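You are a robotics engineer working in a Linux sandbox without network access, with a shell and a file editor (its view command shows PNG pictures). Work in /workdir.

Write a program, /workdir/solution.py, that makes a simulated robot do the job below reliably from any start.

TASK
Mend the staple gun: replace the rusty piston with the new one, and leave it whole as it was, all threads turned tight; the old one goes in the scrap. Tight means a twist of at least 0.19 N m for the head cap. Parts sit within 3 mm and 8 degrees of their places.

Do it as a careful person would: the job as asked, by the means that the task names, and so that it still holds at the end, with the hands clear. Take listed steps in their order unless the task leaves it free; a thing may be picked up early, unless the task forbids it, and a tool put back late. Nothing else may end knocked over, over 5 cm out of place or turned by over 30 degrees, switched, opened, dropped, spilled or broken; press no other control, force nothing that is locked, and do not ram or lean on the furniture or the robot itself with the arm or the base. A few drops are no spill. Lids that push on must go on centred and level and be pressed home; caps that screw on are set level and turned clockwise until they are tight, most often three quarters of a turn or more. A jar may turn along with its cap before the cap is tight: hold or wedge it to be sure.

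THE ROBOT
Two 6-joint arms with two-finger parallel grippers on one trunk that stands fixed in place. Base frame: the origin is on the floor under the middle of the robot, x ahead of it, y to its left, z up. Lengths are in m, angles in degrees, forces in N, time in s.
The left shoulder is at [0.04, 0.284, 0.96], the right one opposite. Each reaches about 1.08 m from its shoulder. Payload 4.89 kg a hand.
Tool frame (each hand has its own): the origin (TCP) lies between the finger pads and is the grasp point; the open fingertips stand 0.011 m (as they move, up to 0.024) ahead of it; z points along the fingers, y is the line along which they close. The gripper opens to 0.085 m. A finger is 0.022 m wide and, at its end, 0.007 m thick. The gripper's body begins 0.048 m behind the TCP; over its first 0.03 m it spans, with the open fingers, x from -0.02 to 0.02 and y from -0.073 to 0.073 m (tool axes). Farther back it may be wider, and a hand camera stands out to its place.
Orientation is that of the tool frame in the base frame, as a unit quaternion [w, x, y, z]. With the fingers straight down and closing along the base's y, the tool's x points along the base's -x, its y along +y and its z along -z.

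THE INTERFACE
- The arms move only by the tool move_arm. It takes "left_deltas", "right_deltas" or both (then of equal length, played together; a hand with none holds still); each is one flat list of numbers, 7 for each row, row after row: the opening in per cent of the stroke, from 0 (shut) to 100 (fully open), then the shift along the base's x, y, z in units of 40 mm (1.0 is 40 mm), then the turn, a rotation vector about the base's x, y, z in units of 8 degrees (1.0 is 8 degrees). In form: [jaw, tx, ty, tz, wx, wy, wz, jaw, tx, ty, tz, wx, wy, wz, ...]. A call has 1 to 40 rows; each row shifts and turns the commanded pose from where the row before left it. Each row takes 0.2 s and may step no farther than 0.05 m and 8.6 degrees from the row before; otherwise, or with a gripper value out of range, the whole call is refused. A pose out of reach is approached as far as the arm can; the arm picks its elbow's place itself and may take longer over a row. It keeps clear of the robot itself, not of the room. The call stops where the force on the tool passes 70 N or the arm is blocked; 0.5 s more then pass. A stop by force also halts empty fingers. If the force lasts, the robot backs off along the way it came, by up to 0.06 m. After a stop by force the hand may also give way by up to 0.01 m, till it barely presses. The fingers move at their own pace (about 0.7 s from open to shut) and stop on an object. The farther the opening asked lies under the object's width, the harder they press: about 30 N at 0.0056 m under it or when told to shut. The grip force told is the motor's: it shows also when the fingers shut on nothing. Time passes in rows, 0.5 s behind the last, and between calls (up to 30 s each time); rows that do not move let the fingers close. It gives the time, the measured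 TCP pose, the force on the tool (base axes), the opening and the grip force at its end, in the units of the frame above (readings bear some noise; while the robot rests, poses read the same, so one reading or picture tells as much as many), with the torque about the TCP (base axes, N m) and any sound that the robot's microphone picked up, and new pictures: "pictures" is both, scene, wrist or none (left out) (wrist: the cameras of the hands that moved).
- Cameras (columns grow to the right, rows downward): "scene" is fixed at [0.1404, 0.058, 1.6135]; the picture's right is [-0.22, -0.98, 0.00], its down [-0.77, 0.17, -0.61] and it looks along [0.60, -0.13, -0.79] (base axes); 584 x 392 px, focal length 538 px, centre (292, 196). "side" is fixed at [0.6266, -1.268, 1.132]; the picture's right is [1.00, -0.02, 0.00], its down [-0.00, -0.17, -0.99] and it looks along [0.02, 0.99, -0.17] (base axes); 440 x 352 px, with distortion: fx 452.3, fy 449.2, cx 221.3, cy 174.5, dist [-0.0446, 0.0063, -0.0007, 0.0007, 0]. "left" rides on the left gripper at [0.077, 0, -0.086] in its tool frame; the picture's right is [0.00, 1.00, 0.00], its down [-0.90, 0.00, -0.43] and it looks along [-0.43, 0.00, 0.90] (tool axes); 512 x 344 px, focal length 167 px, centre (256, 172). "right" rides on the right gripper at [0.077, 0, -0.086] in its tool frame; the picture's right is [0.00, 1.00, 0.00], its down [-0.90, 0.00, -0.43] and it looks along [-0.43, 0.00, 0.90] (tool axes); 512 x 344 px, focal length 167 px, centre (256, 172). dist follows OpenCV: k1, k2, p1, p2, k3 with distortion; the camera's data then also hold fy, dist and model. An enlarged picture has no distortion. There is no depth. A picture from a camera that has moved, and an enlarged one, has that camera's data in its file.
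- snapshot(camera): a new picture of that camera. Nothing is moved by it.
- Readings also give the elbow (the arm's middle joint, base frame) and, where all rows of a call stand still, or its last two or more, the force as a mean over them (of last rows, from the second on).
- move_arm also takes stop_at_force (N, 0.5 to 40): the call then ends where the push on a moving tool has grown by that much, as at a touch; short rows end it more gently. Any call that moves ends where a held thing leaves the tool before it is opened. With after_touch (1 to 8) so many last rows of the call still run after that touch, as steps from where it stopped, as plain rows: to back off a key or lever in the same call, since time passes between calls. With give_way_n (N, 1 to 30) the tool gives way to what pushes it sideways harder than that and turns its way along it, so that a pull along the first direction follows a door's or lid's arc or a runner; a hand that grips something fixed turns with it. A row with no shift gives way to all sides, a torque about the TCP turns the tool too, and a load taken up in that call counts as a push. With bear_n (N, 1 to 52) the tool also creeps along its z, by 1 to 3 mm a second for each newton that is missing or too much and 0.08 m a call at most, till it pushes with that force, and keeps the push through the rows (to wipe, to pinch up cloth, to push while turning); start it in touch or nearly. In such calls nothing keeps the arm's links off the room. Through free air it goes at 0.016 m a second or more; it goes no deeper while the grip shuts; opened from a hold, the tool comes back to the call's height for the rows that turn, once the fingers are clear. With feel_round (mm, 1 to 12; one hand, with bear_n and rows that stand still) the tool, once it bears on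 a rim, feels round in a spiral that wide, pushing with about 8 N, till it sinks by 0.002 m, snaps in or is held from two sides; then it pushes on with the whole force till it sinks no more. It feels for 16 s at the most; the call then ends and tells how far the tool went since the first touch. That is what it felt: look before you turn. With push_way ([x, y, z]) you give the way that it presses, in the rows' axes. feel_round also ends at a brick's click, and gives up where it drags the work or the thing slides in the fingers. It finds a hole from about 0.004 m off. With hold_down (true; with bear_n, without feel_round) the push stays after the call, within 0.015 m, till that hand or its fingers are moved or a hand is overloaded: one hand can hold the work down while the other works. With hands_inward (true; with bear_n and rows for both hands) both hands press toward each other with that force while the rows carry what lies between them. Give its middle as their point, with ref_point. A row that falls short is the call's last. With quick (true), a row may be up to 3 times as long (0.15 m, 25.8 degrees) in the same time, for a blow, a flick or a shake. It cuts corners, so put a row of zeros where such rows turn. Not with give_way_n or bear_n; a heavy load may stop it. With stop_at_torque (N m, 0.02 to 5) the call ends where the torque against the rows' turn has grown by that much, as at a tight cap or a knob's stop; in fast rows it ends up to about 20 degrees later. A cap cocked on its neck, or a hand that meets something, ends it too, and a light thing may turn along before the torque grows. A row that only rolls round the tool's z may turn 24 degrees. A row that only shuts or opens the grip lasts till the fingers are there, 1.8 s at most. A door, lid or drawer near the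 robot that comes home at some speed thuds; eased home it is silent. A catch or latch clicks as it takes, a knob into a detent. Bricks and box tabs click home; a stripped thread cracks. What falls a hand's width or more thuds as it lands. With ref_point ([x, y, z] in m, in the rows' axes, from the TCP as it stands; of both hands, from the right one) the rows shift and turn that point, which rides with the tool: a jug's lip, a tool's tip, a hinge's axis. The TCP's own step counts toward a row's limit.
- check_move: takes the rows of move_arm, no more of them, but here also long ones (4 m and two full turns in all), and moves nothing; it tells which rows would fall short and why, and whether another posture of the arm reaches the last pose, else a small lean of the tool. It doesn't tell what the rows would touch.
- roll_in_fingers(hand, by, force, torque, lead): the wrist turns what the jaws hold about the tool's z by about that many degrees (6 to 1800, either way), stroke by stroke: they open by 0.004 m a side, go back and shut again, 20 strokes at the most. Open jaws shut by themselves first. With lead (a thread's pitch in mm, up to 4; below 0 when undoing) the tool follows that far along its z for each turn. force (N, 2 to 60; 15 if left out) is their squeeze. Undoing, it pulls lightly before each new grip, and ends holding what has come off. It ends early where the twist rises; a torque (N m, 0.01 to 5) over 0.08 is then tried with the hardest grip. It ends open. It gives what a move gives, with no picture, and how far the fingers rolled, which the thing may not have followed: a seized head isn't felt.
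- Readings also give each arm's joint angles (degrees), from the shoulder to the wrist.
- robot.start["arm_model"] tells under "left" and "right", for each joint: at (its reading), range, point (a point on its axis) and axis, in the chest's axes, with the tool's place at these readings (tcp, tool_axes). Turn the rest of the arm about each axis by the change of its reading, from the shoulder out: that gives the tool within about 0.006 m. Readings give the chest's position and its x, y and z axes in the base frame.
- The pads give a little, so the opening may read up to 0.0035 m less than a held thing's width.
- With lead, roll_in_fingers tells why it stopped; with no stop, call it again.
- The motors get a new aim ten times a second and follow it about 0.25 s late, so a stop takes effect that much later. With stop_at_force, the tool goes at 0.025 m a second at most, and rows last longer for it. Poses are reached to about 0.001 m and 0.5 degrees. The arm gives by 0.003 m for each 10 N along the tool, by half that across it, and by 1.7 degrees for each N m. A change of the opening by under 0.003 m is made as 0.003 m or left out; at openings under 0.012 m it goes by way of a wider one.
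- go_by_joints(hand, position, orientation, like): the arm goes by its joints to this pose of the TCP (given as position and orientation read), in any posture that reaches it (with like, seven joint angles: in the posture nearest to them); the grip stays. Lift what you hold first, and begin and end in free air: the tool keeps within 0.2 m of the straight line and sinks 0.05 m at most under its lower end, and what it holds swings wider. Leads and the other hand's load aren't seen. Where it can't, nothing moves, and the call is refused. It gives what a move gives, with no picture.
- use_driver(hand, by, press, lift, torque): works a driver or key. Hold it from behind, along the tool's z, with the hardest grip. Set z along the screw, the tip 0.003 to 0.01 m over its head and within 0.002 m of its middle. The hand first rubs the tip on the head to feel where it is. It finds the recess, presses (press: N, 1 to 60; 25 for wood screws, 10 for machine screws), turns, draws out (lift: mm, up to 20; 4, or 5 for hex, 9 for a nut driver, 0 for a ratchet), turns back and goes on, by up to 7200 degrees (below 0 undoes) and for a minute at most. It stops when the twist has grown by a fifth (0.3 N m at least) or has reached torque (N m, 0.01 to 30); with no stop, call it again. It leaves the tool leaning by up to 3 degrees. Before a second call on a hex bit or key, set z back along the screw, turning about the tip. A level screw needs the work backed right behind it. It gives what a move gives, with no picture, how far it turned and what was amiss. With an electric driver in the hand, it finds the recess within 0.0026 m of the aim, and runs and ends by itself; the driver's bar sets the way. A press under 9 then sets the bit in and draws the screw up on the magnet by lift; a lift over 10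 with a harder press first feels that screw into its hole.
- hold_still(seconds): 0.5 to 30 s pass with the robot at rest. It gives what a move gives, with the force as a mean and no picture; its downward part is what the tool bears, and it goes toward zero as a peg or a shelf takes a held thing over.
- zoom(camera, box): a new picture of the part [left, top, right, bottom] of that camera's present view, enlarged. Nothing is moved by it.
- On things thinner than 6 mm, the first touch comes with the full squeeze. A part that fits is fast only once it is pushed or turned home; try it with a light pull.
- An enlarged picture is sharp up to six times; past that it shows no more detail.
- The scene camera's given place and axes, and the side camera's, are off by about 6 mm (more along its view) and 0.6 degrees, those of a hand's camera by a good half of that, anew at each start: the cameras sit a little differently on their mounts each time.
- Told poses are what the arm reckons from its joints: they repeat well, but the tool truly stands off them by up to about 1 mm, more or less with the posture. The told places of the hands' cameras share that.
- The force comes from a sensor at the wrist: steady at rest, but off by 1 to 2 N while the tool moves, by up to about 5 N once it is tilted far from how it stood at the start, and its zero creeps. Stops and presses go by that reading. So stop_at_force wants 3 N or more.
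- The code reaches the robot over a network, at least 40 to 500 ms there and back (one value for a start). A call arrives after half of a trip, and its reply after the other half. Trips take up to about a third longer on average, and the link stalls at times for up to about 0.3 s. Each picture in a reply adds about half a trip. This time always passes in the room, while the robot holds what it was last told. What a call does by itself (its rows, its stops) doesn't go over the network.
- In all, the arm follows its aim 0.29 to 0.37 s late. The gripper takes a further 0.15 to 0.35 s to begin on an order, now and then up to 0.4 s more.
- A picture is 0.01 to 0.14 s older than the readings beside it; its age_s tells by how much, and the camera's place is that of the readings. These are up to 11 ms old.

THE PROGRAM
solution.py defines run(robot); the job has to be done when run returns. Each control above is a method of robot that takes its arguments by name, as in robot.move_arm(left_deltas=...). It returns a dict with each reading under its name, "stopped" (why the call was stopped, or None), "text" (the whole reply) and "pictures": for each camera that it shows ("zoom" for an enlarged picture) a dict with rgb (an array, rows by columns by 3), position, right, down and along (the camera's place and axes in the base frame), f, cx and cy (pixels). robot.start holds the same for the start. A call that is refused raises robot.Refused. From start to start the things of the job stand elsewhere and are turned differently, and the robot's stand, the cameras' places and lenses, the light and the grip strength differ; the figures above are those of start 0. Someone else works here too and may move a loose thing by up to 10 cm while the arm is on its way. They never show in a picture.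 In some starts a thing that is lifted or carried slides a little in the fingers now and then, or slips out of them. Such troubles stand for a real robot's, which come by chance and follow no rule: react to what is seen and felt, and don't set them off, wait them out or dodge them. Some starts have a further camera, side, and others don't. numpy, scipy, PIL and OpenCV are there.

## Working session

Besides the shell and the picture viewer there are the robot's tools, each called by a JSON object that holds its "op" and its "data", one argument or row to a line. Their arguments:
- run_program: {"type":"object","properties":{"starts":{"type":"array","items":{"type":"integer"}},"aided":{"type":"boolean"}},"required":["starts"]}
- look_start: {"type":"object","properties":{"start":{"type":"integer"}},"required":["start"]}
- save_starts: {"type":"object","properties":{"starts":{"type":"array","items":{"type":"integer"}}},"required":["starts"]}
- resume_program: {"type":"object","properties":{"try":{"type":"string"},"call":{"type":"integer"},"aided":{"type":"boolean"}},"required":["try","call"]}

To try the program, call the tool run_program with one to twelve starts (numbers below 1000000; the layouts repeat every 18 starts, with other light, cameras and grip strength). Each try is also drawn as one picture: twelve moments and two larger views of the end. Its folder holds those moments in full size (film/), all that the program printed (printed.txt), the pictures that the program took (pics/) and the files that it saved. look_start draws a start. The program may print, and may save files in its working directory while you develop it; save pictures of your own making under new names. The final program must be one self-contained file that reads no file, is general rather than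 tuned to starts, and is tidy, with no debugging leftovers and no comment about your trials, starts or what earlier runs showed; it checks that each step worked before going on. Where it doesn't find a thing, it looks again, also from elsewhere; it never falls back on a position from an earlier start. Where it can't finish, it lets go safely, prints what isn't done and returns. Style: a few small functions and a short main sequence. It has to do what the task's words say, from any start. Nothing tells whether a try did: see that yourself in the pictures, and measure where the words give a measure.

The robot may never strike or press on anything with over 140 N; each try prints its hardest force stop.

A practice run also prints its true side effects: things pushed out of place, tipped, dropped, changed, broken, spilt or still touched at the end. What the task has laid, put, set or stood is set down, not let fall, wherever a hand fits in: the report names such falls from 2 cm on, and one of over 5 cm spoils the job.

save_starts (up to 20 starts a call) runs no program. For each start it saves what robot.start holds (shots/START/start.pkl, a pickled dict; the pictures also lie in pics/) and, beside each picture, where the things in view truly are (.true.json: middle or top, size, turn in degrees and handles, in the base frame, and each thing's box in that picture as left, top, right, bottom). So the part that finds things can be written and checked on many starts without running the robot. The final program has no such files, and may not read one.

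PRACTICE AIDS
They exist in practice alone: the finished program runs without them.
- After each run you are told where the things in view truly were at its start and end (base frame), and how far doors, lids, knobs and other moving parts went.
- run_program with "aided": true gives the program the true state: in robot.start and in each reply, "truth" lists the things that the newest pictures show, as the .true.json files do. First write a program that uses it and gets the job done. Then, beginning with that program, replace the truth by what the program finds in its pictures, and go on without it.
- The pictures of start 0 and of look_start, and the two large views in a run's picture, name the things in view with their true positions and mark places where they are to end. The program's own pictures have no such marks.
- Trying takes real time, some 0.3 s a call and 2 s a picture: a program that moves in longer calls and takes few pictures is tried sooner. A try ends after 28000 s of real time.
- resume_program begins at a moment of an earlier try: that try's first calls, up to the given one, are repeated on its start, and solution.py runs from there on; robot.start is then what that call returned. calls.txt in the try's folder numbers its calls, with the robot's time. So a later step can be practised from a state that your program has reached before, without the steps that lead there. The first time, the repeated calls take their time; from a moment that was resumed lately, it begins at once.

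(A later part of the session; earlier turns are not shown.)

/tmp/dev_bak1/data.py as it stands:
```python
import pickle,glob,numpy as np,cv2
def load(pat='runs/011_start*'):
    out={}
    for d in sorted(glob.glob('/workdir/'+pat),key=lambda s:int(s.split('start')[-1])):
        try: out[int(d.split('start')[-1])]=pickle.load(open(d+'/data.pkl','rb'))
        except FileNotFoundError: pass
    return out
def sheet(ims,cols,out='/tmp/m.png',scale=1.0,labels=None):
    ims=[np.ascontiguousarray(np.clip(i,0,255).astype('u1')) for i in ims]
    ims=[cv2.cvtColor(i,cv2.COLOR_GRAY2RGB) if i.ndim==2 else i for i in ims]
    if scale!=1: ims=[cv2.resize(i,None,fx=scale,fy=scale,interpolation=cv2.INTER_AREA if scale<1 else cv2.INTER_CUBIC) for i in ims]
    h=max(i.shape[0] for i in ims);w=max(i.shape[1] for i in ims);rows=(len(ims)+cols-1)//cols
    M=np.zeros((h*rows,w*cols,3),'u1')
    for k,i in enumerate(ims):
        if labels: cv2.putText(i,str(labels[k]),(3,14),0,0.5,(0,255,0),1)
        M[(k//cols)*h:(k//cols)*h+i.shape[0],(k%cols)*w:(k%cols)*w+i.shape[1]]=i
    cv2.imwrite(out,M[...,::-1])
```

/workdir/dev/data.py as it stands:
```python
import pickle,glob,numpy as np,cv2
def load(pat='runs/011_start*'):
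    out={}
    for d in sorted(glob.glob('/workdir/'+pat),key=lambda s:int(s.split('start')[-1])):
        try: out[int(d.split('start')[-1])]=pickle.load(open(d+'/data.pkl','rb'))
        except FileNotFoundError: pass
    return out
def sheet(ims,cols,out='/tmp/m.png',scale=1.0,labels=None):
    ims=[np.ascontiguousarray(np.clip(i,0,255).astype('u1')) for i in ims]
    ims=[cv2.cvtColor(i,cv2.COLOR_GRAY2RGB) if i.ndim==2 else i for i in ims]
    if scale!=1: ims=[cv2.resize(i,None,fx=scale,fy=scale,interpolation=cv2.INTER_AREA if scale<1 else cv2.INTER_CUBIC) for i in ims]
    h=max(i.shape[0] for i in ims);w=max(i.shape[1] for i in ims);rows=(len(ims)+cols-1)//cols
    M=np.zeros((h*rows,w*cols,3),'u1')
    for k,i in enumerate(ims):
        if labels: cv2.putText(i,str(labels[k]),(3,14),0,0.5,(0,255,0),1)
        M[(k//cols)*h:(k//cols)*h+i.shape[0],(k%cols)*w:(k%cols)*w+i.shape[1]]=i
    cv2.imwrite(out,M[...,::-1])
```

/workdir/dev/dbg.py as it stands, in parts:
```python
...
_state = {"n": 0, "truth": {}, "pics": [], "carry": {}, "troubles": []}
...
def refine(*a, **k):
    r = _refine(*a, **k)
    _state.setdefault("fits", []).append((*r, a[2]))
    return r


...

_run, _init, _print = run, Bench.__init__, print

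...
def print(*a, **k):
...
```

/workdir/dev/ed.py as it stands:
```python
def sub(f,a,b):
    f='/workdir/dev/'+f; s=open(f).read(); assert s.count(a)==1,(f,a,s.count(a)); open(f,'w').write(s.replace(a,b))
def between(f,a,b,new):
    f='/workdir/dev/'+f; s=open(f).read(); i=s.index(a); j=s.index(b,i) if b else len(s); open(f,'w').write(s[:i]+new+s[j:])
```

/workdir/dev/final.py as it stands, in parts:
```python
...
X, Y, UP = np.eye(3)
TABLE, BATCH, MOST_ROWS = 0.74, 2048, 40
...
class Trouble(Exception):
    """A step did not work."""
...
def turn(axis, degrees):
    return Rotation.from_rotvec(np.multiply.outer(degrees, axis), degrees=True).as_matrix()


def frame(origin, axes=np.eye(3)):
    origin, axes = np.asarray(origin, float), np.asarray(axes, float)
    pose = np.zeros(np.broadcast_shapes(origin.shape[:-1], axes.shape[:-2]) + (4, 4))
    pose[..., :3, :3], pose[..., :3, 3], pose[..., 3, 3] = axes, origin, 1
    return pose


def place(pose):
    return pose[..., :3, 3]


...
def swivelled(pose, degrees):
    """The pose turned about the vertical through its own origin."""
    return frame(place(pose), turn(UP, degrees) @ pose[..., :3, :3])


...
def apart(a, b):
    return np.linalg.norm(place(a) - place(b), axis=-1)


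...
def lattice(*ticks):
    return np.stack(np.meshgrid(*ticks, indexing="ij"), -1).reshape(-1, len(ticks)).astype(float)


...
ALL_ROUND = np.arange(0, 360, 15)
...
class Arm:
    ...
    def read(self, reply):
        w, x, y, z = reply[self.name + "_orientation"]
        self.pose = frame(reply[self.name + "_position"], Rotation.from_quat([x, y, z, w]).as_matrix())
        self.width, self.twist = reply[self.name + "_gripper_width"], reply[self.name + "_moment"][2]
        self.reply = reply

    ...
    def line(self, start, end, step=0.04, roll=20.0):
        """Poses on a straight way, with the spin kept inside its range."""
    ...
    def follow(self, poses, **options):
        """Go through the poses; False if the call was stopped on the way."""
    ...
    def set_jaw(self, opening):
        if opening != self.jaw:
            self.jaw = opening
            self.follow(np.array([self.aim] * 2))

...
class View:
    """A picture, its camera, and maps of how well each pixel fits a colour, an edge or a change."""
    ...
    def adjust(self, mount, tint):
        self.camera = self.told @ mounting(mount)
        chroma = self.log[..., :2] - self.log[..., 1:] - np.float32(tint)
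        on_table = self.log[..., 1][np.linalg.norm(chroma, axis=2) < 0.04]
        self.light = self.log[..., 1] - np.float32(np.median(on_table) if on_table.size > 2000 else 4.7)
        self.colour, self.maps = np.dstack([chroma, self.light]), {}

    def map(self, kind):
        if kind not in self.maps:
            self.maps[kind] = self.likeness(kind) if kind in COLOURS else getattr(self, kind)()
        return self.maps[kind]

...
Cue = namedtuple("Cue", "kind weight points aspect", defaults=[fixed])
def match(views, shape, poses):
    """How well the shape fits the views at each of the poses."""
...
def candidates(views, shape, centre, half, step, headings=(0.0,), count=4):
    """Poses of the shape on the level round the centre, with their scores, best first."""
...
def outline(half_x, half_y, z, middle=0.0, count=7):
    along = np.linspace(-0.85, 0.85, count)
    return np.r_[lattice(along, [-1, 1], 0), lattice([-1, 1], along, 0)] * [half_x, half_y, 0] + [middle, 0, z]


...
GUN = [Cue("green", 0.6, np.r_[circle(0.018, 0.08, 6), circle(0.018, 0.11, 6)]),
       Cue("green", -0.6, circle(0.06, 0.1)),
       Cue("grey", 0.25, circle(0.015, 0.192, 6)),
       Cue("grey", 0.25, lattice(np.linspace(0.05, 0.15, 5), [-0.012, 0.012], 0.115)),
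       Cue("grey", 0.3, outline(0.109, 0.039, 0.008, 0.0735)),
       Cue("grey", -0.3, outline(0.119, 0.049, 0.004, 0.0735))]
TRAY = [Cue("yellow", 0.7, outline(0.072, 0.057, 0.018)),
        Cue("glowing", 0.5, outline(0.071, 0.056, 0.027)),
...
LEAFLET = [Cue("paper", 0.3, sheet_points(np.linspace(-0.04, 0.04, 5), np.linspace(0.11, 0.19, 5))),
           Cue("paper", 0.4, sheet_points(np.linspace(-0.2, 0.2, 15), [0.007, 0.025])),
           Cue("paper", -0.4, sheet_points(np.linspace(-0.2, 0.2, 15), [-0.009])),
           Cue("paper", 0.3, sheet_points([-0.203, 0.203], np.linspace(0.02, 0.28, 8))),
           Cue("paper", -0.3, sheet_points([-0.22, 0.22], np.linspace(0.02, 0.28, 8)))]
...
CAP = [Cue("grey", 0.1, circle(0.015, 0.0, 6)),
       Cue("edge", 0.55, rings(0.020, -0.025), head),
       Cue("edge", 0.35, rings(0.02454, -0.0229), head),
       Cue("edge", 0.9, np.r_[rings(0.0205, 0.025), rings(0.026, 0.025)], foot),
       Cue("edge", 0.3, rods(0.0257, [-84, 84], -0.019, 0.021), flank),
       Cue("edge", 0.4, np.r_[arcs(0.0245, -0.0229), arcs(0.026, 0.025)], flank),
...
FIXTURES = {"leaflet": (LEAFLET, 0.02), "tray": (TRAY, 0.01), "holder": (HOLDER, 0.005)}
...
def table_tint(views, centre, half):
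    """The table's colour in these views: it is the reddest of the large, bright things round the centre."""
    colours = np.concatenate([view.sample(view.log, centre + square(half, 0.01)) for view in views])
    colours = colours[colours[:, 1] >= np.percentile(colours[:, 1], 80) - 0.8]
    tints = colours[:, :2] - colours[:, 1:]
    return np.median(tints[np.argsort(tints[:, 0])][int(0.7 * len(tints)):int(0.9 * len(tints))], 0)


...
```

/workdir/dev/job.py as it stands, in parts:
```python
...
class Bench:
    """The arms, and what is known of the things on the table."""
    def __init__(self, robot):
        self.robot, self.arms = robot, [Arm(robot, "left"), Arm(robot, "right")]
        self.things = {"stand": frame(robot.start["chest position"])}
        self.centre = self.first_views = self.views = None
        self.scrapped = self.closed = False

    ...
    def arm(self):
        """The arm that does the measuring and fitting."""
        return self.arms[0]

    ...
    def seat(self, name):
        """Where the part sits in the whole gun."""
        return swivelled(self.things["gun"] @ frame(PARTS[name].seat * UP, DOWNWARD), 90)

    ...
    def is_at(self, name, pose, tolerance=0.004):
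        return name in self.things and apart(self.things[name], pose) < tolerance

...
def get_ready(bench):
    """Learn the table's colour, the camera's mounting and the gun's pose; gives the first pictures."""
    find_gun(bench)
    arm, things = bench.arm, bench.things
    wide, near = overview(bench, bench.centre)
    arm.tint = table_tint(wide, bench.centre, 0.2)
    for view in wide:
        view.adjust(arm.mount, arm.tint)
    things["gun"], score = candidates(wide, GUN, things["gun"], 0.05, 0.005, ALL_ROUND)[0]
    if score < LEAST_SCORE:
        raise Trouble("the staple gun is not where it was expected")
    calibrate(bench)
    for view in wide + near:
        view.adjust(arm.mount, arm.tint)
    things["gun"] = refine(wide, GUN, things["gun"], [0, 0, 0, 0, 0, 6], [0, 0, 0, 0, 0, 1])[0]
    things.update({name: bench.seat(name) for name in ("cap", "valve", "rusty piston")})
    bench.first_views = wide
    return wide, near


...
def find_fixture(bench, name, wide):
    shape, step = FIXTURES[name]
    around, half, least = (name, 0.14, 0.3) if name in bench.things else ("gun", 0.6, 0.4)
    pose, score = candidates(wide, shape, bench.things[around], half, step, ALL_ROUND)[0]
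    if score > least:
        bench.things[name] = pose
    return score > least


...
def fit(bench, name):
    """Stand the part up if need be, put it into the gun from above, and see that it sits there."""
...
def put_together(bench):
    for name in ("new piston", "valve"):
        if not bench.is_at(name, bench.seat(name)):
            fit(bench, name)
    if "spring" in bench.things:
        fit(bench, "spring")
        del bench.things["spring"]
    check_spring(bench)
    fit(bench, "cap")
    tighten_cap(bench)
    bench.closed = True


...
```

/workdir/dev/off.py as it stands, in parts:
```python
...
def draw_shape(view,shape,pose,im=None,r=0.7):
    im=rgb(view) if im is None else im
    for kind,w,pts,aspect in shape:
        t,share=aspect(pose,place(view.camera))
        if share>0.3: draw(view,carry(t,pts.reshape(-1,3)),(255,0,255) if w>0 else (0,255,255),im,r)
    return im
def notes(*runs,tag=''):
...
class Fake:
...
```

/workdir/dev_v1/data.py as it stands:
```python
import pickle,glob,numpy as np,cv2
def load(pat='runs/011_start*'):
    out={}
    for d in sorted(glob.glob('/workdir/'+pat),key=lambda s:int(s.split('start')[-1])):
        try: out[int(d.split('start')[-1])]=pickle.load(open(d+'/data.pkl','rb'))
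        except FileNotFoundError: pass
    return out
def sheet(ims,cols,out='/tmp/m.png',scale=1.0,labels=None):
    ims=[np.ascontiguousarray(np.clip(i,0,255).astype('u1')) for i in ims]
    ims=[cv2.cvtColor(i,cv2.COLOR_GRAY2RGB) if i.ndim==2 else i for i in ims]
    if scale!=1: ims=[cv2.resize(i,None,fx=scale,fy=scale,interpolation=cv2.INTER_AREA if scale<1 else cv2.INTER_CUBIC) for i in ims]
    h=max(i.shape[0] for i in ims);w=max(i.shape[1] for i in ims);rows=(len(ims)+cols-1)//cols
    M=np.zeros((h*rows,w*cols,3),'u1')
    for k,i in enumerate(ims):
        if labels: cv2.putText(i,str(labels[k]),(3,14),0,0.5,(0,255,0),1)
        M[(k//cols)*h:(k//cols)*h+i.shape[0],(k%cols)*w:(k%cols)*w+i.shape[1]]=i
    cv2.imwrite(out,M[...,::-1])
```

View /tmp/m.png

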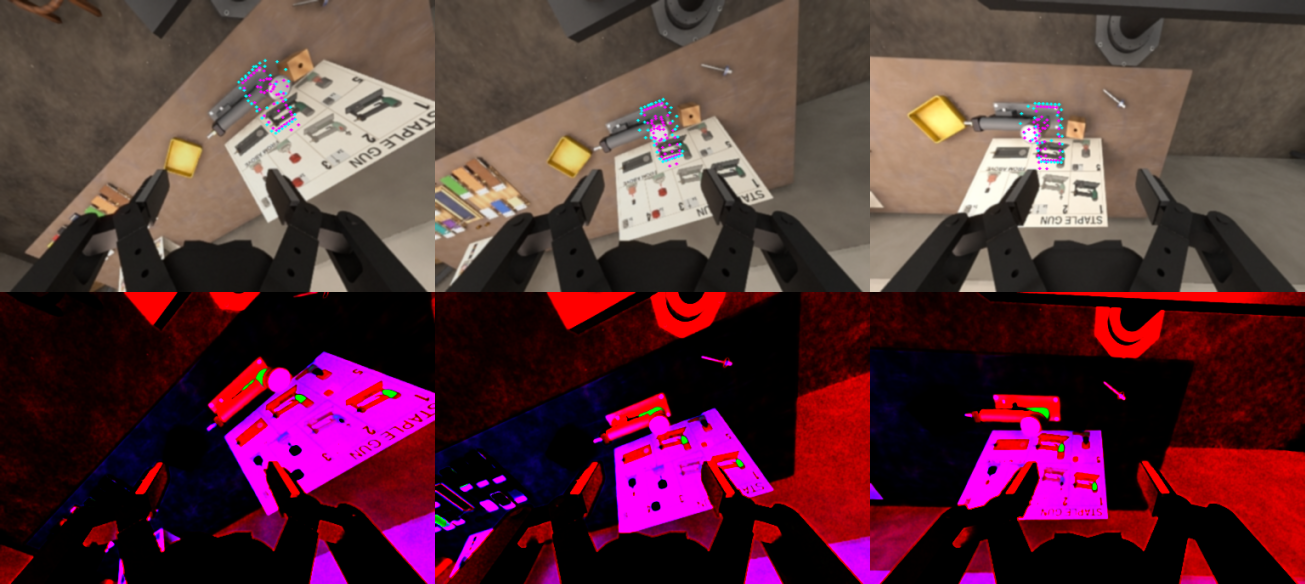

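```bash
cd /workdir && cat > /tmp/collect.py <<'E'
exec(open('/workdir/dev/off.py').read())
import os
out=[]
for d in sorted(glob.glob('/workdir/runs/*/notes.pkl')):
    try: N=pickle.load(open(d,'rb'))
    except Exception: continue
    ov=[x for x in N if x['tag'].startswith('overview')]; cal=[x for x in N if x['tag'].startswith('calibrate')]
    if not ov or not cal or len(ov[0]['pictures'])!=6: continue
    k=int(d.split('start')[-1].split('/')[0])
    out.append(dict(run=d.split('/')[-2],k=k,pics=ov[0]['pictures'][::2],rough=ov[0]['things']['gun'],gun=cal[0]['things']['gun'],mount=cal[0]['mount'],tint=cal[0]['tint']))
seen={}
for o in out: seen[o['k']]=o
out=list(seen.values())
yaw={}
for o in out: yaw.setdefault(o['k']%18,[]).append(np.degrees(np.arctan2(o['gun'][1,0],o['gun'][0,0])))
for o in out: o['yaw']=45*round(np.median(yaw[o['k']%18])/45)
print(len(out),{k:45*round(np.median(v)/45) for k,v in sorted(yaw.items())})
pickle.dump(out,open('/tmp/guns.pkl','wb'))
E
python3 /tmp/collect.py; nproc
```

```text
97 {0: -45, 1: -90, 2: -45, 3: -45, 4: -45, 5: -45, 6: -45, 7: -90, 8: -45, 9: -90, 10: -90, 11: -90, 12: -45, 13: -45, 14: -45, 15: -45, 16: -90, 17: -90}
2
```

```bash
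cd /workdir && cat > /tmp/g2.py <<'E'
exec(open('/workdir/dev/off.py').read())
G=pickle.load(open('/tmp/guns.pkl','rb'))
H=np.arange(0,360,3.)
handle=lattice(np.linspace(0.05,0.15,5),[-0.012,0.012],0.115)
sides=np.array([np.linspace([-0.03,y,0.006],[0.18,y,0.006],12) for y in (-0.044,0.044)])
ends=np.array([np.linspace([x,-0.036,0.006],[x,0.036,0.006],12) for x in (-0.04,0.187)])
extra=[Cue('paper',1,handle),Cue('paper',1,outline(0.109,0.039,0.008,0.0735)),Cue('edge',1,sides),Cue('edge',1,ends),Cue('dark',1,lattice([0.18,0.19],[-0.008,0.008],0.115)),
 Cue('green',1,lattice([0.03,0.045,0.06],0,[0.03,0.05,0.07])),Cue('table',1,outline(0.119,0.049,0.004,0.0735))]
R=[]
for o in G:
    V=[View(p,o['mount'],o['tint']) for p in o['pics']]
    P=frame(place(o['gun']),turn(UP,o['yaw']+H))
    R.append([match(V,[c],P) for c in GUN+extra])
R=np.array(R); np.save('/tmp/R.npy',R)
far=(H>20)&(H<340)
def rep(w):
    S=np.einsum('c,ncH->nH',np.array(w,float),R); m=S[:,~far].max(1)-S[:,far].max(1)
    e=(H[S.argmax(1)]+180)%360-180
    print(w[6:],np.round(np.sort(m)[:6],2),'med',np.median(m).round(2),'err',np.abs(e).max(),[G[i]['k'] for i in np.argsort(m)[:3]])
print(np.round(R[:,:,0].mean(0),2)); print(np.round(R[:,:,far].max(2).mean(0),2))
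one=[1]*6
for e in ([0]*7,[-.3,0,0,0,0,0,0],[0,-.3,0,0,0,0,0],[0,0,.3,0,0,0,0],[0,0,0,.3,0,0,0],[0,0,0,0,.3,0,0],[0,0,0,0,0,.3,0],[0,0,0,0,0,0,.3],[-.2,-.3,.3,0,0,0,0],[-.2,-.3,.3,.1,.1,.1,0]): rep(one+e)
E
python3 /tmp/g2.py
```

```text
[ 0.2  -0.01  0.25  0.25  0.28 -0.11  0.24  0.45  0.58  0.22  0.03  0.19  0.39]
[ 0.21 -0.    0.25  0.18  0.2  -0.07  0.45  0.37  0.27  0.44  0.6   0.29  0.65]
[0, 0, 0, 0, 0, 0, 0] [0.06 0.07 0.07 0.07 0.08 0.09] med 0.18 err 3.0 [6021, 7011, 5423]
[-0.3, 0, 0, 0, 0, 0, 0] [0.1  0.11 0.12 0.12 0.13 0.13] med 0.17 err 3.0 [6002, 44, 5423]
[0, -0.3, 0, 0, 0, 0, 0] [0.04 0.07 0.07 0.08 0.08 0.08] med 0.13 err 3.0 [5423, 1013, 4]
[0, 0, 0.3, 0, 0, 0, 0] [0.23 0.23 0.23 0.24 0.24 0.25] med 0.3 err 3.0 [5423, 1002, 6002]
[0, 0, 0, 0.3, 0, 0, 0] [-0.    0.    0.03  0.04  0.04  0.06] med 0.22 err 90.0 [6021, 7011, 6012]
[0, 0, 0, 0, 0.3, 0, 0] [0.02 0.05 0.08 0.08 0.08 0.1 ] med 0.19 err 3.0 [5423, 7011, 6012]
[0, 0, 0, 0, 0, 0.3, 0] [0.09 0.09 0.1  0.1  0.1  0.11] med 0.17 err 3.0 [1029, 6002, 1002]
[0, 0, 0, 0, 0, 0, 0.3] [0.09 0.1  0.11 0.11 0.11 0.11] med 0.15 err 3.0 [6021, 4, 6002]
[-0.2, -0.3, 0.3, 0, 0, 0, 0] [0.14 0.15 0.15 0.15 0.16 0.16] med 0.22 err 3.0 [6002, 5423, 44]
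[-0.2, -0.3, 0.3, 0.1, 0.1, 0.1, 0] [0.13 0.15 0.15 0.16 0.16 0.16] med 0.23 err 3.0 [5423, 1002, 6017]
```

```bash
cd /workdir && python3 - <<'E'
exec(open('/workdir/dev/off.py').read())
fs=sorted(glob.glob('runs/045_start7010/pics/*_zoom.png'))
fs=fs[-33:-3]
sheet([cv2.imread(f)[...,::-1] for f in fs],6,scale=0.41,labels=[f.split('/')[-1][:3] for f in fs])
E
```

```text
(no output)
```

View /tmp/m.png

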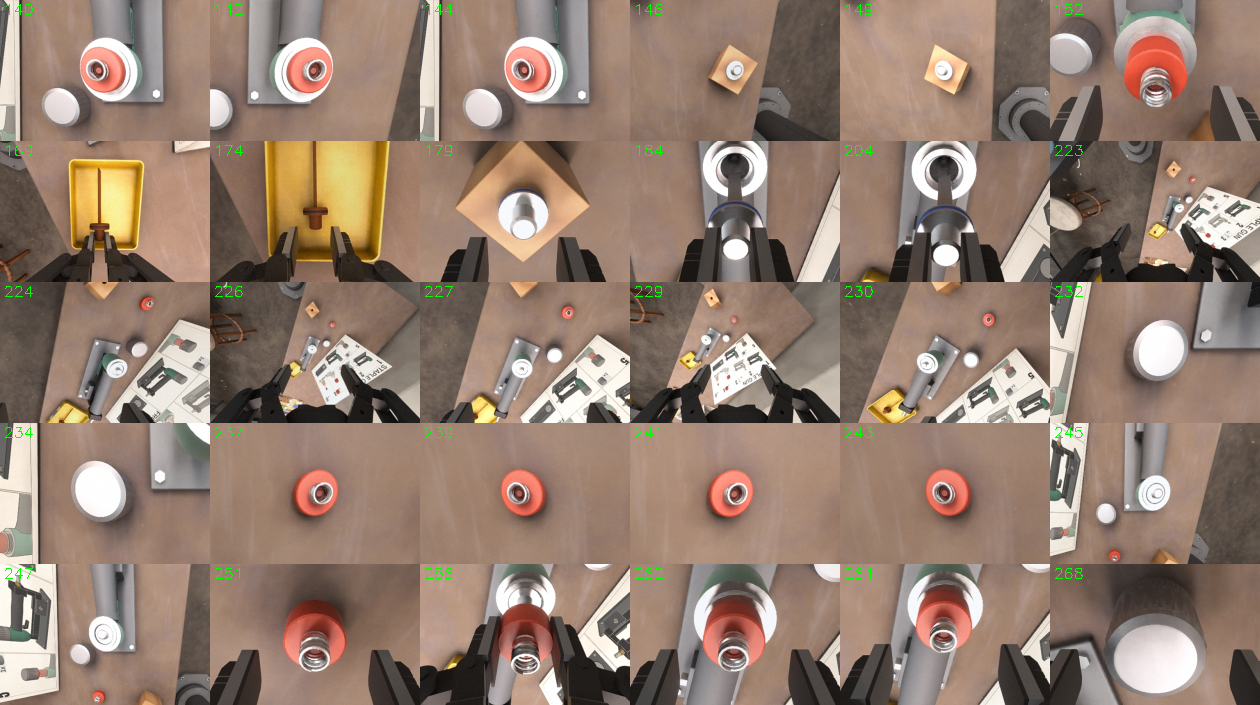

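```bash
cd /workdir && cat dev/faults.py && python3 - <<'E'
exec(open('/workdir/dev/ed.py').read())
sub('shapes.py','''TRAY = [''','''PLATE = [Cue("edge", 0.3, np.array([np.linspace([-0.03, y, 0.006], [0.18, y, 0.006], 12) for y in (-0.044, 0.044)]))]
TRAY = [''')
sub('job.py','''refine(wide, GUN, things["gun"], [0, 0, 0, 0, 0, 6], [0, 0, 0, 0, 0, 1])[0]''','''refine(wide, GUN + PLATE, things["gun"], [0, 0, 0, 0, 0, 180], [0, 0, 0, 0, 0, 1])[0]''')
sub('job.py','self.scrapped = self.closed = False','self.scrapped = self.replaced = self.closed = False')
sub('job.py','''    for name in ("new piston", "valve"):
        if not bench.is_at(name, bench.seat(name)):
            fit(bench, name)
''','''    if not bench.replaced:
        fit(bench, "new piston")
        bench.replaced = True
    if not bench.is_at("valve", bench.seat("valve")):
        fit(bench, "valve")
''')
s=open('dev/dbg.py').read()
s=s.replace('''_run, _init, _print = run''','''_centre_blade = centre_blade


def centre_blade(arm, seat):
    k = int(os.getcwd().split("start")[-1].split("/")[0]) if "start" in os.getcwd() else 0
    if 8000 <= k < 8100 and not _state.get("fell"):
        _state["fell"] = True
        arm.follow(arm.line(arm.aim, swivelled(seat, 11) @ inv(seat) @ arm.aim, roll=3))
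        arm.set_jaw(0.02)
        arm.held = None
        raise Trouble("INJECTED slip into the gun")
    _centre_blade(arm, seat)


_run, _init, _print = run''')
open('dev/dbg.py','w').write(s)
E
./mk; python3 dev/lint.py; cat > /tmp/g3.py <<'E'
exec(open('/workdir/dev/off.py').read())
G=pickle.load(open('/tmp/guns.pkl','rb'))
E=[]
for o in G:
    V=[View(p,o['mount'],o['tint']) for p in o['pics']]
    g,s=refine(V,GUN+PLATE,swivelled(o['gun'],77.3),[0,0,0,0,0,180],[0,0,0,0,0,1])
    g0,s0=refine(V,GUN,frame(place(o['gun']),turn(UP,o['yaw'])),[0,0,0,0,0,6],[0,0,0,0,0,1])
    E.append([(np.degrees(np.arctan2(x[1,0],x[0,0]))-o['yaw']+180)%360-180 for x in (g,g0)]+[s,s0])
E=np.array(E);print(E.min(0),E.max(0),E.std(0))
E
python3 /tmp/g3.py
```

```text
def faults_for(folder, start):
    k = int(folder.split("start")[-1])
    if not 1000 <= k < 5000:
        return {}
    rng = np.random.default_rng(k)
    kinds = [("new piston", 1), ("cap", 1), ("valve", 1), ("rusty piston", 1), ("new piston", 2), ("valve", 2), ("cap", 2)]
    faults = {kinds[k % 7]: round(rng.uniform(0.02, 0.9), 2)}
    say("faults", faults)
    return faults
unused globals []
unused in fixed {'eye'}
Trouble [] OutOfReach [] NoRoom [] Arm [] View ['glowing', 'grain', 'ridge', 'change'] Bench [] [] 1485Traceback (most recent call last):
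  File "<stdin>", line 2, in <module>
  File "<string>", line 2, in sub
AssertionError: ('/workdir/dev/shapes.py', 'TRAY = [', 0)
Traceback (most recent call last):
  File "/tmp/g3.py", line 6, in <module>
    g,s=refine(V,GUN+PLATE,swivelled(o['gun'],77.3),[0,0,0,0,0,180],[0,0,0,0,0,1])
                     ^^^^^
NameError: name 'PLATE' is not defined. Did you mean: 'BLADE'?
```

```bash
cd /workdir && python3 - <<'E'
exec(open('/workdir/dev/ed.py').read())
sub('vis.py','''TRAY = [''','''PLATE = [Cue("edge", 0.3, np.array([np.linspace([-0.03, y, 0.006], [0.18, y, 0.006], 12) for y in (-0.044, 0.044)]))]
TRAY = [''')
sub('job.py','''refine(wide, GUN, things["gun"], [0, 0, 0, 0, 0, 6], [0, 0, 0, 0, 0, 1])[0]''','''refine(wide, GUN + PLATE, things["gun"], [0, 0, 0, 0, 0, 180], [0, 0, 0, 0, 0, 1])[0]''')
sub('job.py','self.scrapped = self.closed = False','self.scrapped = self.replaced = self.closed = False')
sub('job.py','''    for name in ("new piston", "valve"):
        if not bench.is_at(name, bench.seat(name)):
            fit(bench, name)
''','''    if not bench.replaced:
        fit(bench, "new piston")
        bench.replaced = True
    if not bench.is_at("valve", bench.seat("valve")):
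        fit(bench, "valve")
''')
s=open('dev/dbg.py').read()
s=s.replace('''_run, _init, _print = run''','''_centre_blade = centre_blade


def centre_blade(arm, seat):
    k = int(os.getcwd().split("start")[-1])
    if 8000 <= k < 8004 and not _state.get("fell"):
        _state["fell"] = True
        arm.follow(arm.line(arm.aim, swivelled(seat, 11) @ inv(seat) @ arm.aim, roll=3))
        arm.set_jaw(0.02)
        arm.held = None
        raise Trouble("INJECTED slip into the gun")
    _centre_blade(arm, seat)


_run, _init, _print = run''')
open('dev/dbg.py','w').write(s)
E
./mk; python3 dev/lint.py; python3 /tmp/g3.py
```

```text
unused globals []
unused in fixed {'eye'}
Trouble [] OutOfReach [] NoRoom [] Arm [] View ['glowing', 'grain', 'ridge', 'change'] Bench [] [] 1488
[-1.6938 -2.5739  0.9315  0.7581] [1.2345 0.643  1.1204 0.9563] [0.6084 0.6946 0.0425 0.0399]
```

{"op": "run_program", "data": {
  "starts": [7011,8000,8001,8004,8005,8006,8007,8008,8009,8010,8011,8012],
  "aided": true
}}

```text
start 7011: the program ran to its end; ended at 428 s after 188 calls; force stops 0; side effects: none; picture: runs/047_start7011/film.png
truly, at the start (base frame, m): new piston middle [0.384, -0.182, 0.75], turned 146.0 degrees; head cap middle [0.458, -0.41, 0.907], turned -90.0 degrees; scrap top [0.48, -0.796, 0.744], turned -62.0 degrees; piston holder middle [0.481, -0.308, 0.779], turned -98.0 degrees
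truly, at the end (base frame, m): new piston middle [0.459, -0.41, 0.855], turned -90.0 degrees; head cap middle [0.458, -0.41, 0.907], turned -137.0 degrees; rusty piston middle [0.477, -0.782, 0.753], turned -116.0 degrees; scrap top [0.48, -0.796, 0.744], turned -62.0 degrees

start 8000: the program ran to its end; ended at 482 s after 236 calls; force stops 0; side effects: none; picture: runs/047_start8000/film.png
truly, at the start (base frame, m): new piston middle [0.719, -0.133, 0.75], turned 165.0 degrees; head cap middle [0.72, -0.001, 0.907], turned -45.0 degrees; scrap top [0.89, -0.257, 0.744], turned -68.0 degrees
truly, at the end (base frame, m): new piston middle [0.72, -0.001, 0.855], turned 134.0 degrees; head cap middle [0.72, -0.001, 0.907], turned 53.0 degrees; rusty piston middle [0.875, -0.255, 0.754], turned -170.0 degrees; scrap top [0.89, -0.257, 0.744], turned -68.0 degrees
125 INJECTED slip into the gun

start 8001: the program ran to its end; ended at 500 s after 263 calls; force stops 0; side effects: none; picture: runs/047_start8001/film.png
truly, at the start (base frame, m): new piston middle [0.384, -0.182, 0.75], turned 146.0 degrees; head cap middle [0.458, -0.41, 0.907], turned -90.0 degrees; scrap top [0.48, -0.796, 0.744], turned -62.0 degrees; piston holder middle [0.481, -0.308, 0.779], turned -98.0 degrees; leaflet middle [0.639, -0.42, 0.873], turned -88.0 degrees
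truly, at the end (base frame, m): new piston middle [0.459, -0.41, 0.855], turned -91.0 degrees; head cap middle [0.458, -0.41, 0.907], turned -75.0 degrees; rusty piston middle [0.477, -0.812, 0.754], turned -13.0 degrees; scrap top [0.48, -0.796, 0.744], turned -62.0 degrees
79 the cap slipped out of the fingers; 149 INJECTED slip into the gun

start 8004: the program ran to its end; ended at 407 s after 202 calls; force stops 0; side effects: none; picture: runs/047_start8004/film.png
truly, at the start (base frame, m): new piston middle [0.595, -0.083, 0.75], turned 81.0 degrees; head cap middle [0.684, -0.037, 0.907], turned -45.0 degrees; scrap top [0.952, -0.319, 0.744], turned -48.0 degrees; piston holder middle [0.589, 0.075, 0.779], turned -24.0 degrees
truly, at the end (base frame, m): new piston middle [0.685, -0.036, 0.855], turned -45.0 degrees; head cap middle [0.684, -0.037, 0.907], turned -18.0 degrees; rusty piston middle [0.969, -0.317, 0.753], turned -69.0 degrees; scrap top [0.952, -0.319, 0.744], turned -48.0 degrees

start 8005: the program ran to its end; ended at 388 s after 180 calls; force stops 0; side effects: none; picture: runs/047_start8005/film.png
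truly, at the start (base frame, m): new piston middle [0.687, 0.124, 0.753], turned 90.0 degrees; head cap middle [0.649, 0.069, 0.907], turned -45.0 degrees; scrap top [0.839, -0.17, 0.744], turned -49.0 degrees; piston holder middle [0.566, 0.25, 0.779], turned -39.0 degrees
truly, at the end (base frame, m): new piston middle [0.649, 0.07, 0.855], turned -47.0 degrees; head cap middle [0.649, 0.069, 0.907], turned 57.0 degrees; rusty piston middle [0.839, -0.19, 0.754], turned 32.0 degrees; scrap top [0.839, -0.17, 0.744], turned -49.0 degrees

start 8006: the program ran to its end; ended at 504 s after 193 calls; force stops 0; side effects: none; picture: runs/047_start8006/film.png
truly, at the start (base frame, m): new piston middle [0.754, 0.11, 0.75], turned 71.0 degrees; head cap middle [0.72, -0.001, 0.907], turned -45.0 degrees; scrap top [0.952, -0.26, 0.744], turned -48.0 degrees; piston holder middle [0.597, 0.047, 0.779], turned -65.0 degrees
truly, at the end (base frame, m): new piston middle [0.72, -0.002, 0.855], turned 133.0 degrees; head cap middle [0.72, -0.001, 0.907], turned 87.0 degrees; rusty piston middle [0.969, -0.262, 0.753], turned 33.0 degrees; scrap top [0.952, -0.26, 0.744], turned -48.0 degrees

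start 8007: the program ran to its end; ended at 563 s after 257 calls; force stops 0; side effects: none; picture: runs/047_start8007/film.png
truly, at the start (base frame, m): new piston middle [0.5, 0.078, 0.75], turned 69.0 degrees; head cap middle [0.649, -0.001, 0.907], turned -45.0 degrees; scrap top [0.91, -0.157, 0.744], turned -54.0 degrees; piston holder middle [0.504, 0.12, 0.779], turned -7.0 degrees
truly, at the end (base frame, m): new piston middle [0.649, -0.002, 0.855], turned -46.0 degrees; head cap middle [0.649, -0.001, 0.907], turned 93.0 degrees; rusty piston middle [0.913, -0.142, 0.754], turned -4.0 degrees; scrap top [0.91, -0.157, 0.744], turned -54.0 degrees
88 the cap slipped out of the fingers; 178 the cap slipped out of the fingers

start 8008: the program ran to its end; ended at 382 s after 185 calls; force stops 0; side effects: none; picture: runs/047_start8008/film.png
truly, at the start (base frame, m): new piston middle [0.441, -0.192, 0.75], turned 86.0 degrees; head cap middle [0.458, -0.31, 0.907], turned -90.0 degrees; scrap top [0.494, -0.612, 0.744], turned -95.0 degrees; scrap tray middle [0.494, -0.612, 0.755], turned -95.0 degrees
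truly, at the end (base frame, m): new piston middle [0.458, -0.31, 0.855], turned -90.0 degrees; head cap middle [0.458, -0.31, 0.907], turned 57.0 degrees; rusty piston middle [0.484, -0.604, 0.754], turned 8.0 degrees; scrap top [0.494, -0.612, 0.744], turned -95.0 degrees

start 8009: the program ran to its end; ended at 418 s after 191 calls; force stops 0; side effects: none; picture: runs/047_start8009/film.png
truly, at the start (base frame, m): new piston middle [0.332, -0.291, 0.75], turned -62.0 degrees; head cap middle [0.408, -0.41, 0.907], turned -90.0 degrees; scrap top [0.397, -0.71, 0.744], turned -94.0 degrees; leaflet middle [0.723, -0.596, 0.873], turned -72.0 degrees; piston holder middle [0.514, -0.289, 0.779], turned -78.0 degrees
truly, at the end (base frame, m): new piston middle [0.408, -0.41, 0.855], turned 90.0 degrees; head cap middle [0.408, -0.41, 0.907], turned 43.0 degrees; rusty piston middle [0.386, -0.705, 0.754], turned 165.0 degrees; scrap top [0.397, -0.71, 0.744], turned -94.0 degrees

start 8010: the program ran to its end; ended at 399 s after 189 calls; force stops 0; side effects: none; picture: runs/047_start8010/film.png
truly, at the start (base frame, m): new piston middle [0.561, -0.024, 0.75], turned 20.0 degrees; head cap middle [0.649, -0.001, 0.907], turned -45.0 degrees; scrap top [0.807, -0.267, 0.744], turned -44.0 degrees; piston holder middle [0.491, 0.096, 0.779], turned -39.0 degrees
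truly, at the end (base frame, m): new piston middle [0.649, -0.002, 0.855], turned 133.0 degrees; head cap middle [0.649, -0.001, 0.907], turned 54.0 degrees; rusty piston middle [0.826, -0.27, 0.754], turned 63.0 degrees; scrap top [0.807, -0.267, 0.744], turned -44.0 degrees

start 8011: the program ran to its end; ended at 443 s after 183 calls; force stops 0; side effects: none; picture: runs/047_start8011/film.png
truly, at the start (base frame, m): new piston middle [0.433, -0.258, 0.75], turned -35.0 degrees; head cap middle [0.508, -0.36, 0.907], turned -90.0 degrees; scrap top [0.537, -0.747, 0.744], turned -62.0 degrees; piston holder middle [0.626, -0.207, 0.779], turned -76.0 degrees
truly, at the end (base frame, m): new piston middle [0.508, -0.36, 0.855], turned -92.0 degrees; head cap middle [0.508, -0.36, 0.907], turned -10.0 degrees; rusty piston middle [0.548, -0.752, 0.754], turned -140.0 degrees; scrap top [0.537, -0.747, 0.744], turned -62.0 degrees

start 8012: the program ran to its end; ended at 471 s after 190 calls; force stops 0; side effects: none; picture: runs/047_start8012/film.png
truly, at the start (base frame, m): new piston middle [0.67, 0.285, 0.75], turned 113.0 degrees; head cap middle [0.72, 0.14, 0.907], turned -45.0 degrees; scrap top [0.989, -0.082, 0.744], turned -45.0 degrees
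truly, at the end (base frame, m): new piston middle [0.72, 0.14, 0.855], turned -46.0 degrees; head cap middle [0.72, 0.14, 0.907], turned 48.0 degrees; rusty piston middle [1.009, -0.082, 0.754], turned 77.0 degrees; scrap top [0.989, -0.082, 0.744], turned -45.0 degrees
```

```bash
cd /workdir && python3 /tmp/collect.py >/dev/null && cat > /tmp/g4.py <<'E'
exec(open('/workdir/dev/off.py').read())
G=pickle.load(open('/tmp/guns.pkl','rb'))
R={}
for o in G:
    V=[View(p,o['mount'],o['tint']) for p in o['pics']]
    for name,(shape,step) in FIXTURES.items():
        c=candidates(V,shape,o['gun'],0.6,step,ALL_ROUND,count=8)
        best=c[0]; d={'leaflet':0.12,'tray':0.05,'holder':0.03}[name]
        other=max([s for p,s in c if apart(p,best[0])>d],default=0)
        R.setdefault(name,[]).append((o['k'],best[1],other,*place(best[0])[:2],np.degrees(np.arctan2(best[0][1,0],best[0][0,0]))))
for name,r in R.items():
    r=np.array(r); lay=r[:,0]%18
    med={l:np.median(r[lay==l,3:5],0) for l in set(lay)}
    err=np.array([np.linalg.norm(x[3:5]-med[x[0]%18]) for x in r])
    m=r[:,1]-r[:,2]
    print(name,len(r),'score',np.sort(r[:,1])[:4].round(2),r[np.argsort(r[:,1])[:3],0],'margin',np.sort(m)[:5].round(2),r[np.argsort(m)[:3],0],'err',np.sort(err)[-4:].round(3),r[np.argsort(err)[-3:],0])
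E
time python3 /tmp/g4.py
```

```text
leaflet 108 score [0.55 0.71 0.72 0.73] [6014. 5420. 5416.] margin [0.08 0.19 0.2  0.2  0.21] [6014.   60. 5416.] err [0.007 0.009 0.009 0.065] [1019. 5407. 6014.]
tray 108 score [0.79 0.8  0.84 0.84] [  51. 7010. 5413.] margin [0.34 0.36 0.37 0.39 0.39] [  13. 5413. 1003.] err [0.009 0.009 0.009 0.009] [1011.   47. 5423.]
holder 108 score [0.64 0.73 0.75 0.75] [5407. 8011. 5420.] margin [0.37 0.37 0.4  0.4  0.44] [5407. 8011.   37.] err [0.003 0.004 0.005 0.006] [5423. 1009. 1011.]
real	2m58.524s
user	2m56.184s
sys	0m2.391s
```

```bash
cd /workdir && cat > /tmp/g5.py <<'E'
exec(open('/workdir/dev/off.py').read())
G={o['k']:o for o in pickle.load(open('/tmp/guns.pkl','rb'))}
o=G[6014]; V=[View(p,o['mount'],o['tint']) for p in o['pics']]
c=candidates(V,LEAFLET,o['gun'],0.6,0.02,ALL_ROUND,count=4)
for p,s in c: print(place(p),np.degrees(np.arctan2(p[1,0],p[0,0])).round(),round(s,2),[round(float(match(V,[q],p[None])[0]),2) for q in LEAFLET])
o2=G[8012]; V2=[View(p,o2['mount'],o2['tint']) for p in o2['pics']]
p,s=candidates(V2,LEAFLET,o2['gun'],0.6,0.02,ALL_ROUND)[0]; print(place(p),np.degrees(np.arctan2(p[1,0],p[0,0])).round(),s,[round(float(match(V,[q],p[None])[0]),2) for q in LEAFLET])
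sheet([draw_shape(v,LEAFLET,c[0][0],r=1.2) for v in V]+[v.map('paper')*255 for v in V],3,scale=0.8)
E
python3 /tmp/g5.py
```

```text
[0.9767 0.226  0.7399] -34.0 0.55 [0.28, 0.29, -0.03, 0.09, -0.07]
[1.087  0.1488 0.7399] -34.0 0.47 [0.2, 0.28, -0.04, 0.13, -0.11]
[0.906  0.2412 0.7399] -122.0 0.45 [0.28, 0.17, -0.03, 0.11, -0.08]
[1.0803 0.2376 0.7399] -29.0 0.44 [0.25, 0.3, -0.23, 0.22, -0.1]
[1.0335 0.1862 0.7406] -35.0 0.74926955 [0.22, 0.33, -0.03, 0.22, -0.05]
```

View /tmp/m.png

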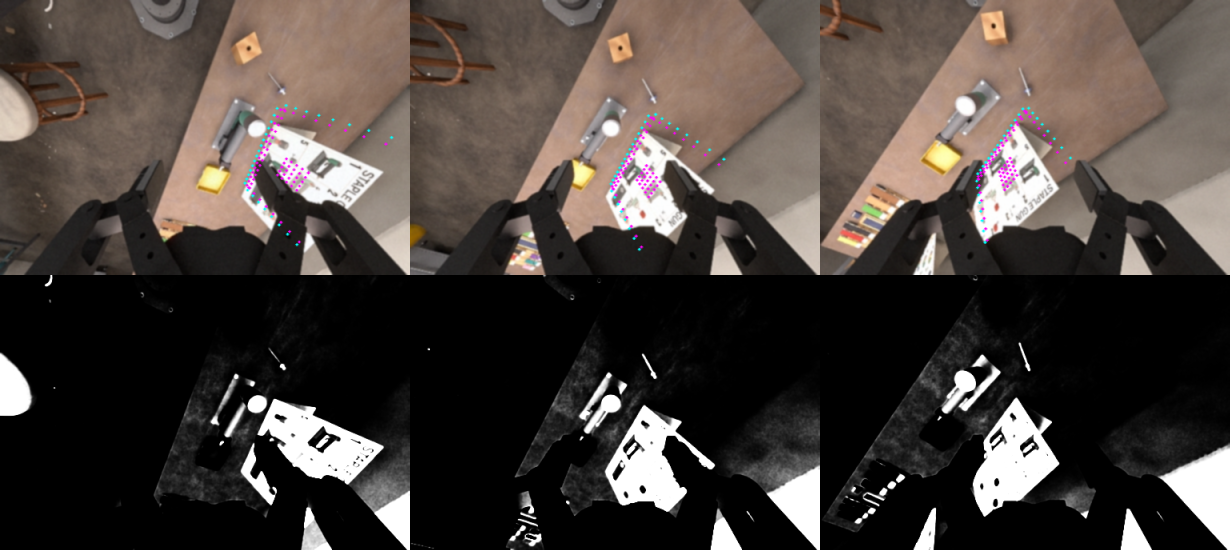

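```bash
cd /workdir && python3 - <<'E'
exec(open('/workdir/dev/ed.py').read())
sub('job.py','''    pose, score = candidates(wide, shape, bench.things[around], half, step, ALL_ROUND)[0]
    if score > least:
        bench.things[name] = pose
    return score > least
''','''    pose = candidates(wide, shape, bench.things[around], half, step, ALL_ROUND)[0][0]
    pose, score = refine(wide, shape, pose, [6 * step, step / 2, 0, 0, 0, 4], [step / 4] * 5 + [2], pose)
    if score > least:
        bench.things[name] = pose
    return score > least
''')
E
./mk; python3 dev/lint.py; cat > /tmp/g6.py <<'E'
exec(open('/workdir/dev/off.py').read())
G=pickle.load(open('/tmp/guns.pkl','rb'))
R={}
for o in G:
    V=[View(p,o['mount'],o['tint']) for p in o['pics']]
    b=Bench(Fake()); b.things['gun']=o['gun']
    for name,(shape,step) in FIXTURES.items():
        assert find_fixture(b,name,V); p=b.things[name]
        R.setdefault(name,[]).append((o['k'],match(V,shape,p[None])[0],0,*place(p)[:2],np.degrees(np.arctan2(p[1,0],p[0,0]))))
for name,r in R.items():
    r=np.array(r); lay=r[:,0]%18
    med={l:np.median(r[lay==l,3:5],0) for l in set(lay)}
    err=np.array([np.linalg.norm(x[3:5]-med[x[0]%18]) for x in r])
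    print(name,len(r),'score',np.sort(r[:,1])[:4].round(2),'err',np.sort(err)[-4:].round(3),r[np.argsort(err)[-3:],0])
E
time python3 /tmp/g6.py; ls shots | wc -l
```

```text
unused globals []
unused in fixed {'eye'}
Trouble [] OutOfReach [] NoRoom [] Arm [] View ['glowing', 'grain', 'ridge', 'change'] Bench [] [] 1489
leaflet 108 score [0.7  0.71 0.72 0.73] err [0.007 0.007 0.009 0.01 ] [  60. 1019. 5407.]
tray 108 score [0.79 0.8  0.84 0.84] err [0.009 0.009 0.009 0.01 ] [1011. 5423.   47.]
holder 108 score [0.64 0.73 0.75 0.75] err [0.003 0.004 0.005 0.006] [5423. 1009. 1011.]
79
real	2m37.389s
user	2m34.773s
sys	0m2.719s
```

```bash
cd /workdir && cat > /tmp/g7.py <<'E'
exec(open('/workdir/dev/off.py').read())
import json,os
G=pickle.load(open('/tmp/guns.pkl','rb'))
print('rough',np.sort([apart(o['rough'],o['gun']) for o in G])[-5:].round(3))
truth={o['k']%18:place(o['gun']) for o in G}
rows=[]
for d in sorted(glob.glob('runs/04[2-7]_*')+glob.glob('runs/039_*')):
    k=int(d.split('start')[-1]); V=[]
    for n,name in ((1,'scene'),(2,'left'),(3,'right')):
        f=f'{d}/pics/{n:03d}_{name}'
        if not os.path.exists(f+'.png'): break
        j=json.load(open(f+'.json')); j['rgb']=cv2.imread(f+'.png')[...,::-1]
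        V.append(j)
    rows.append((k,V))
print(len(rows),len(rows[0][1]),{k:v for k,v in rows[0][1][0].items() if k!='rgb'} if rows[0][1] else os.listdir(d+'/pics')[:9])
pickle.dump((rows,truth),open('/tmp/rows.pkl','wb'))
E
python3 /tmp/g7.py | cut -c1-600
```

```text
rough [0.011 0.012 0.013 0.013 0.017]
74 3 {'position': [1.2626, -0.5256, 1.3986], 'right': [0.5324, 0.8465, 0.0], 'down': [0.4898, -0.3081, -0.8156], 'along': [-0.6904, 0.4342, -0.5786], 'f': 416.7, 'cx': 292.0, 'cy': 196.0, 'age_s': 0.054}
```

```bash
cd /workdir && cat > /tmp/g8.py <<'E'
exec(open('/workdir/dev/off.py').read())
rows,truth=pickle.load(open('/tmp/rows.pkl','rb'))
rows=dict(rows)
for d in glob.glob('shots/*/start.pkl'):
    s=pickle.load(open(d,'rb')); rows[int(d.split('/')[1])]=[s['pictures'][n] for n in ('scene','left','right')]
middle=np.array([0.65,-0.1,TABLE]); R=[]
for k,P in rows.items():
    V=[View(p) for p in P]
    for v in V: v.adjust(np.zeros(6),table_tint([v],middle,0.35))
    c=candidates(V,GUN,frame(middle),0.7,0.008,ALL_ROUND)
    e=np.linalg.norm(place(c[0][0])-truth[k%18]); other=max([s for p,s in c if apart(p,c[0][0])>0.05],default=0)
    R.append((k,c[0][1],c[0][1]-other,e))
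R=np.array(R); print(len(R)); print(R[np.argsort(R[:,1])[:4]].round(2)); print(R[np.argsort(R[:,2])[:4]].round(2)); print(R[np.argsort(-R[:,3])[:3]].round(3))
E
time python3 /tmp/g8.py
```

```text
148
[[  14.      0.55    0.09    0.  ]
 [ 236.      0.65    0.07    0.01]
 [7004.      0.71    0.19    0.01]
 [6001.      0.73    0.27    0.  ]]
[[ 236.      0.65    0.07    0.01]
 [  14.      0.55    0.09    0.  ]
 [7011.      0.77    0.14    0.  ]
 [8009.      0.74    0.17    0.  ]]
[[6021.       0.83     0.269    0.017]
 [  15.       0.841    0.296    0.015]
 [ 224.       0.908    0.307    0.013]]
real	1m32.263s
user	1m29.223s
sys	0m3.079s
```

```bash
cd /workdir && cat > /tmp/g9.py <<'E'
exec(open('/workdir/dev/off.py').read())
G=pickle.load(open('/tmp/guns.pkl','rb')); R=[]
for o in G:
    V=[View(p,np.zeros(6),o['tint']) for p in o['pics']]
    t=time.process_time()
    c=candidates(V,GUN,o['rough'],0.4,0.005,ALL_ROUND); t=time.process_time()-t
    c0=candidates(V,GUN,o['rough'],0.05,0.005,ALL_ROUND)
    other=max([s for p,s in c if apart(p,o['gun'])>0.05],default=0)
    R.append((o['k'],c[0][1],other,apart(c[0][0],o['gun']),apart(c0[0][0],o['gun']),t))
R=np.array(R); print(R[:,1:].min(0).round(3),R[:,1:].max(0).round(3), np.sort(R[:,2])[-5:].round(2),np.sort(R[:,3])[-5:].round(3),np.sort(R[:,4])[-5:].round(3))
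E
time python3 /tmp/g9.py
```

```text
[0.797 0.    0.001 0.001 0.495] [1.    0.731 0.012 0.012 0.868] [0.72 0.72 0.72 0.72 0.73] [0.01  0.011 0.011 0.011 0.012] [0.01  0.011 0.011 0.011 0.012]
real	1m27.320s
user	1m25.438s
sys	0m1.883s
```

```bash
cd /workdir && cat > /tmp/g10.py <<'E'
exec(open('/workdir/dev/off.py').read())
R=[]
for n in notes('0[2-4]*',tag='calibrate'):
    f=[x for x in n['fits'] if len(x)==3][-5:]
    if len(f)==5: R.append((int(n['run'].split(':')[1]),max(abs(place(p)-place(g))[:2].max() for p,s,g in f),max(abs(place(p)-place(g))[2] for p,s,g in f),*sorted(s for p,s,g in f)[:2]))
R=np.array(R); print(len(R)); print(np.sort(R[:,1])[-8:],np.sort(R[:,2])[-5:]); print(R[np.argsort(R[:,4])[:5]].round(3))
E
python3 /tmp/g10.py
```

```text
126
[0.0118 0.0121 0.0125 0.0125 0.0129 0.0131 0.0138 0.0166] [0.0083 0.0083 0.0086 0.0088 0.0109]
[[5420.       0.013    0.001    0.618    0.64 ]
 [  44.       0.017    0.008    0.641    0.648]
 [1003.       0.01     0.005    0.64     0.652]
 [1013.       0.005    0.004    0.652    0.658]
 [1002.       0.012    0.003    0.643    0.659]]
```

```bash
cd /workdir && cat > /tmp/g11.py <<'E'
exec(open('/workdir/dev/off.py').read())
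D=[]
for n in notes('0[2-4]*',tag='calibrate'):
    f=[x for x in n['fits'] if len(x)==3][-5:]
    if len(f)!=5 or len(n['pictures'])!=5: continue
    for (p,s,g),pic in zip(f,n['pictures']):
        v=View(pic,np.zeros(6),n['tint'])
        q,t=refine([v],CAP[1:3],g,[0.022,0.022,0.012,0,0,0],[0.001,0.001,0.004,0,0,0])
        D.append((apart(p,q),t-s))
D=np.array(D); print(len(D),np.sort(D[:,0])[-6:],np.sort(D[:,1])[[0,1,-2,-1]])
E
time python3 /tmp/g11.py
```

```text
630 [0.     0.0001 0.0001 0.0012 0.0012 0.0015] [-0.      0.      0.0134  0.029 ]
real	1m40.781s
user	1m37.055s
sys	0m3.260s
```

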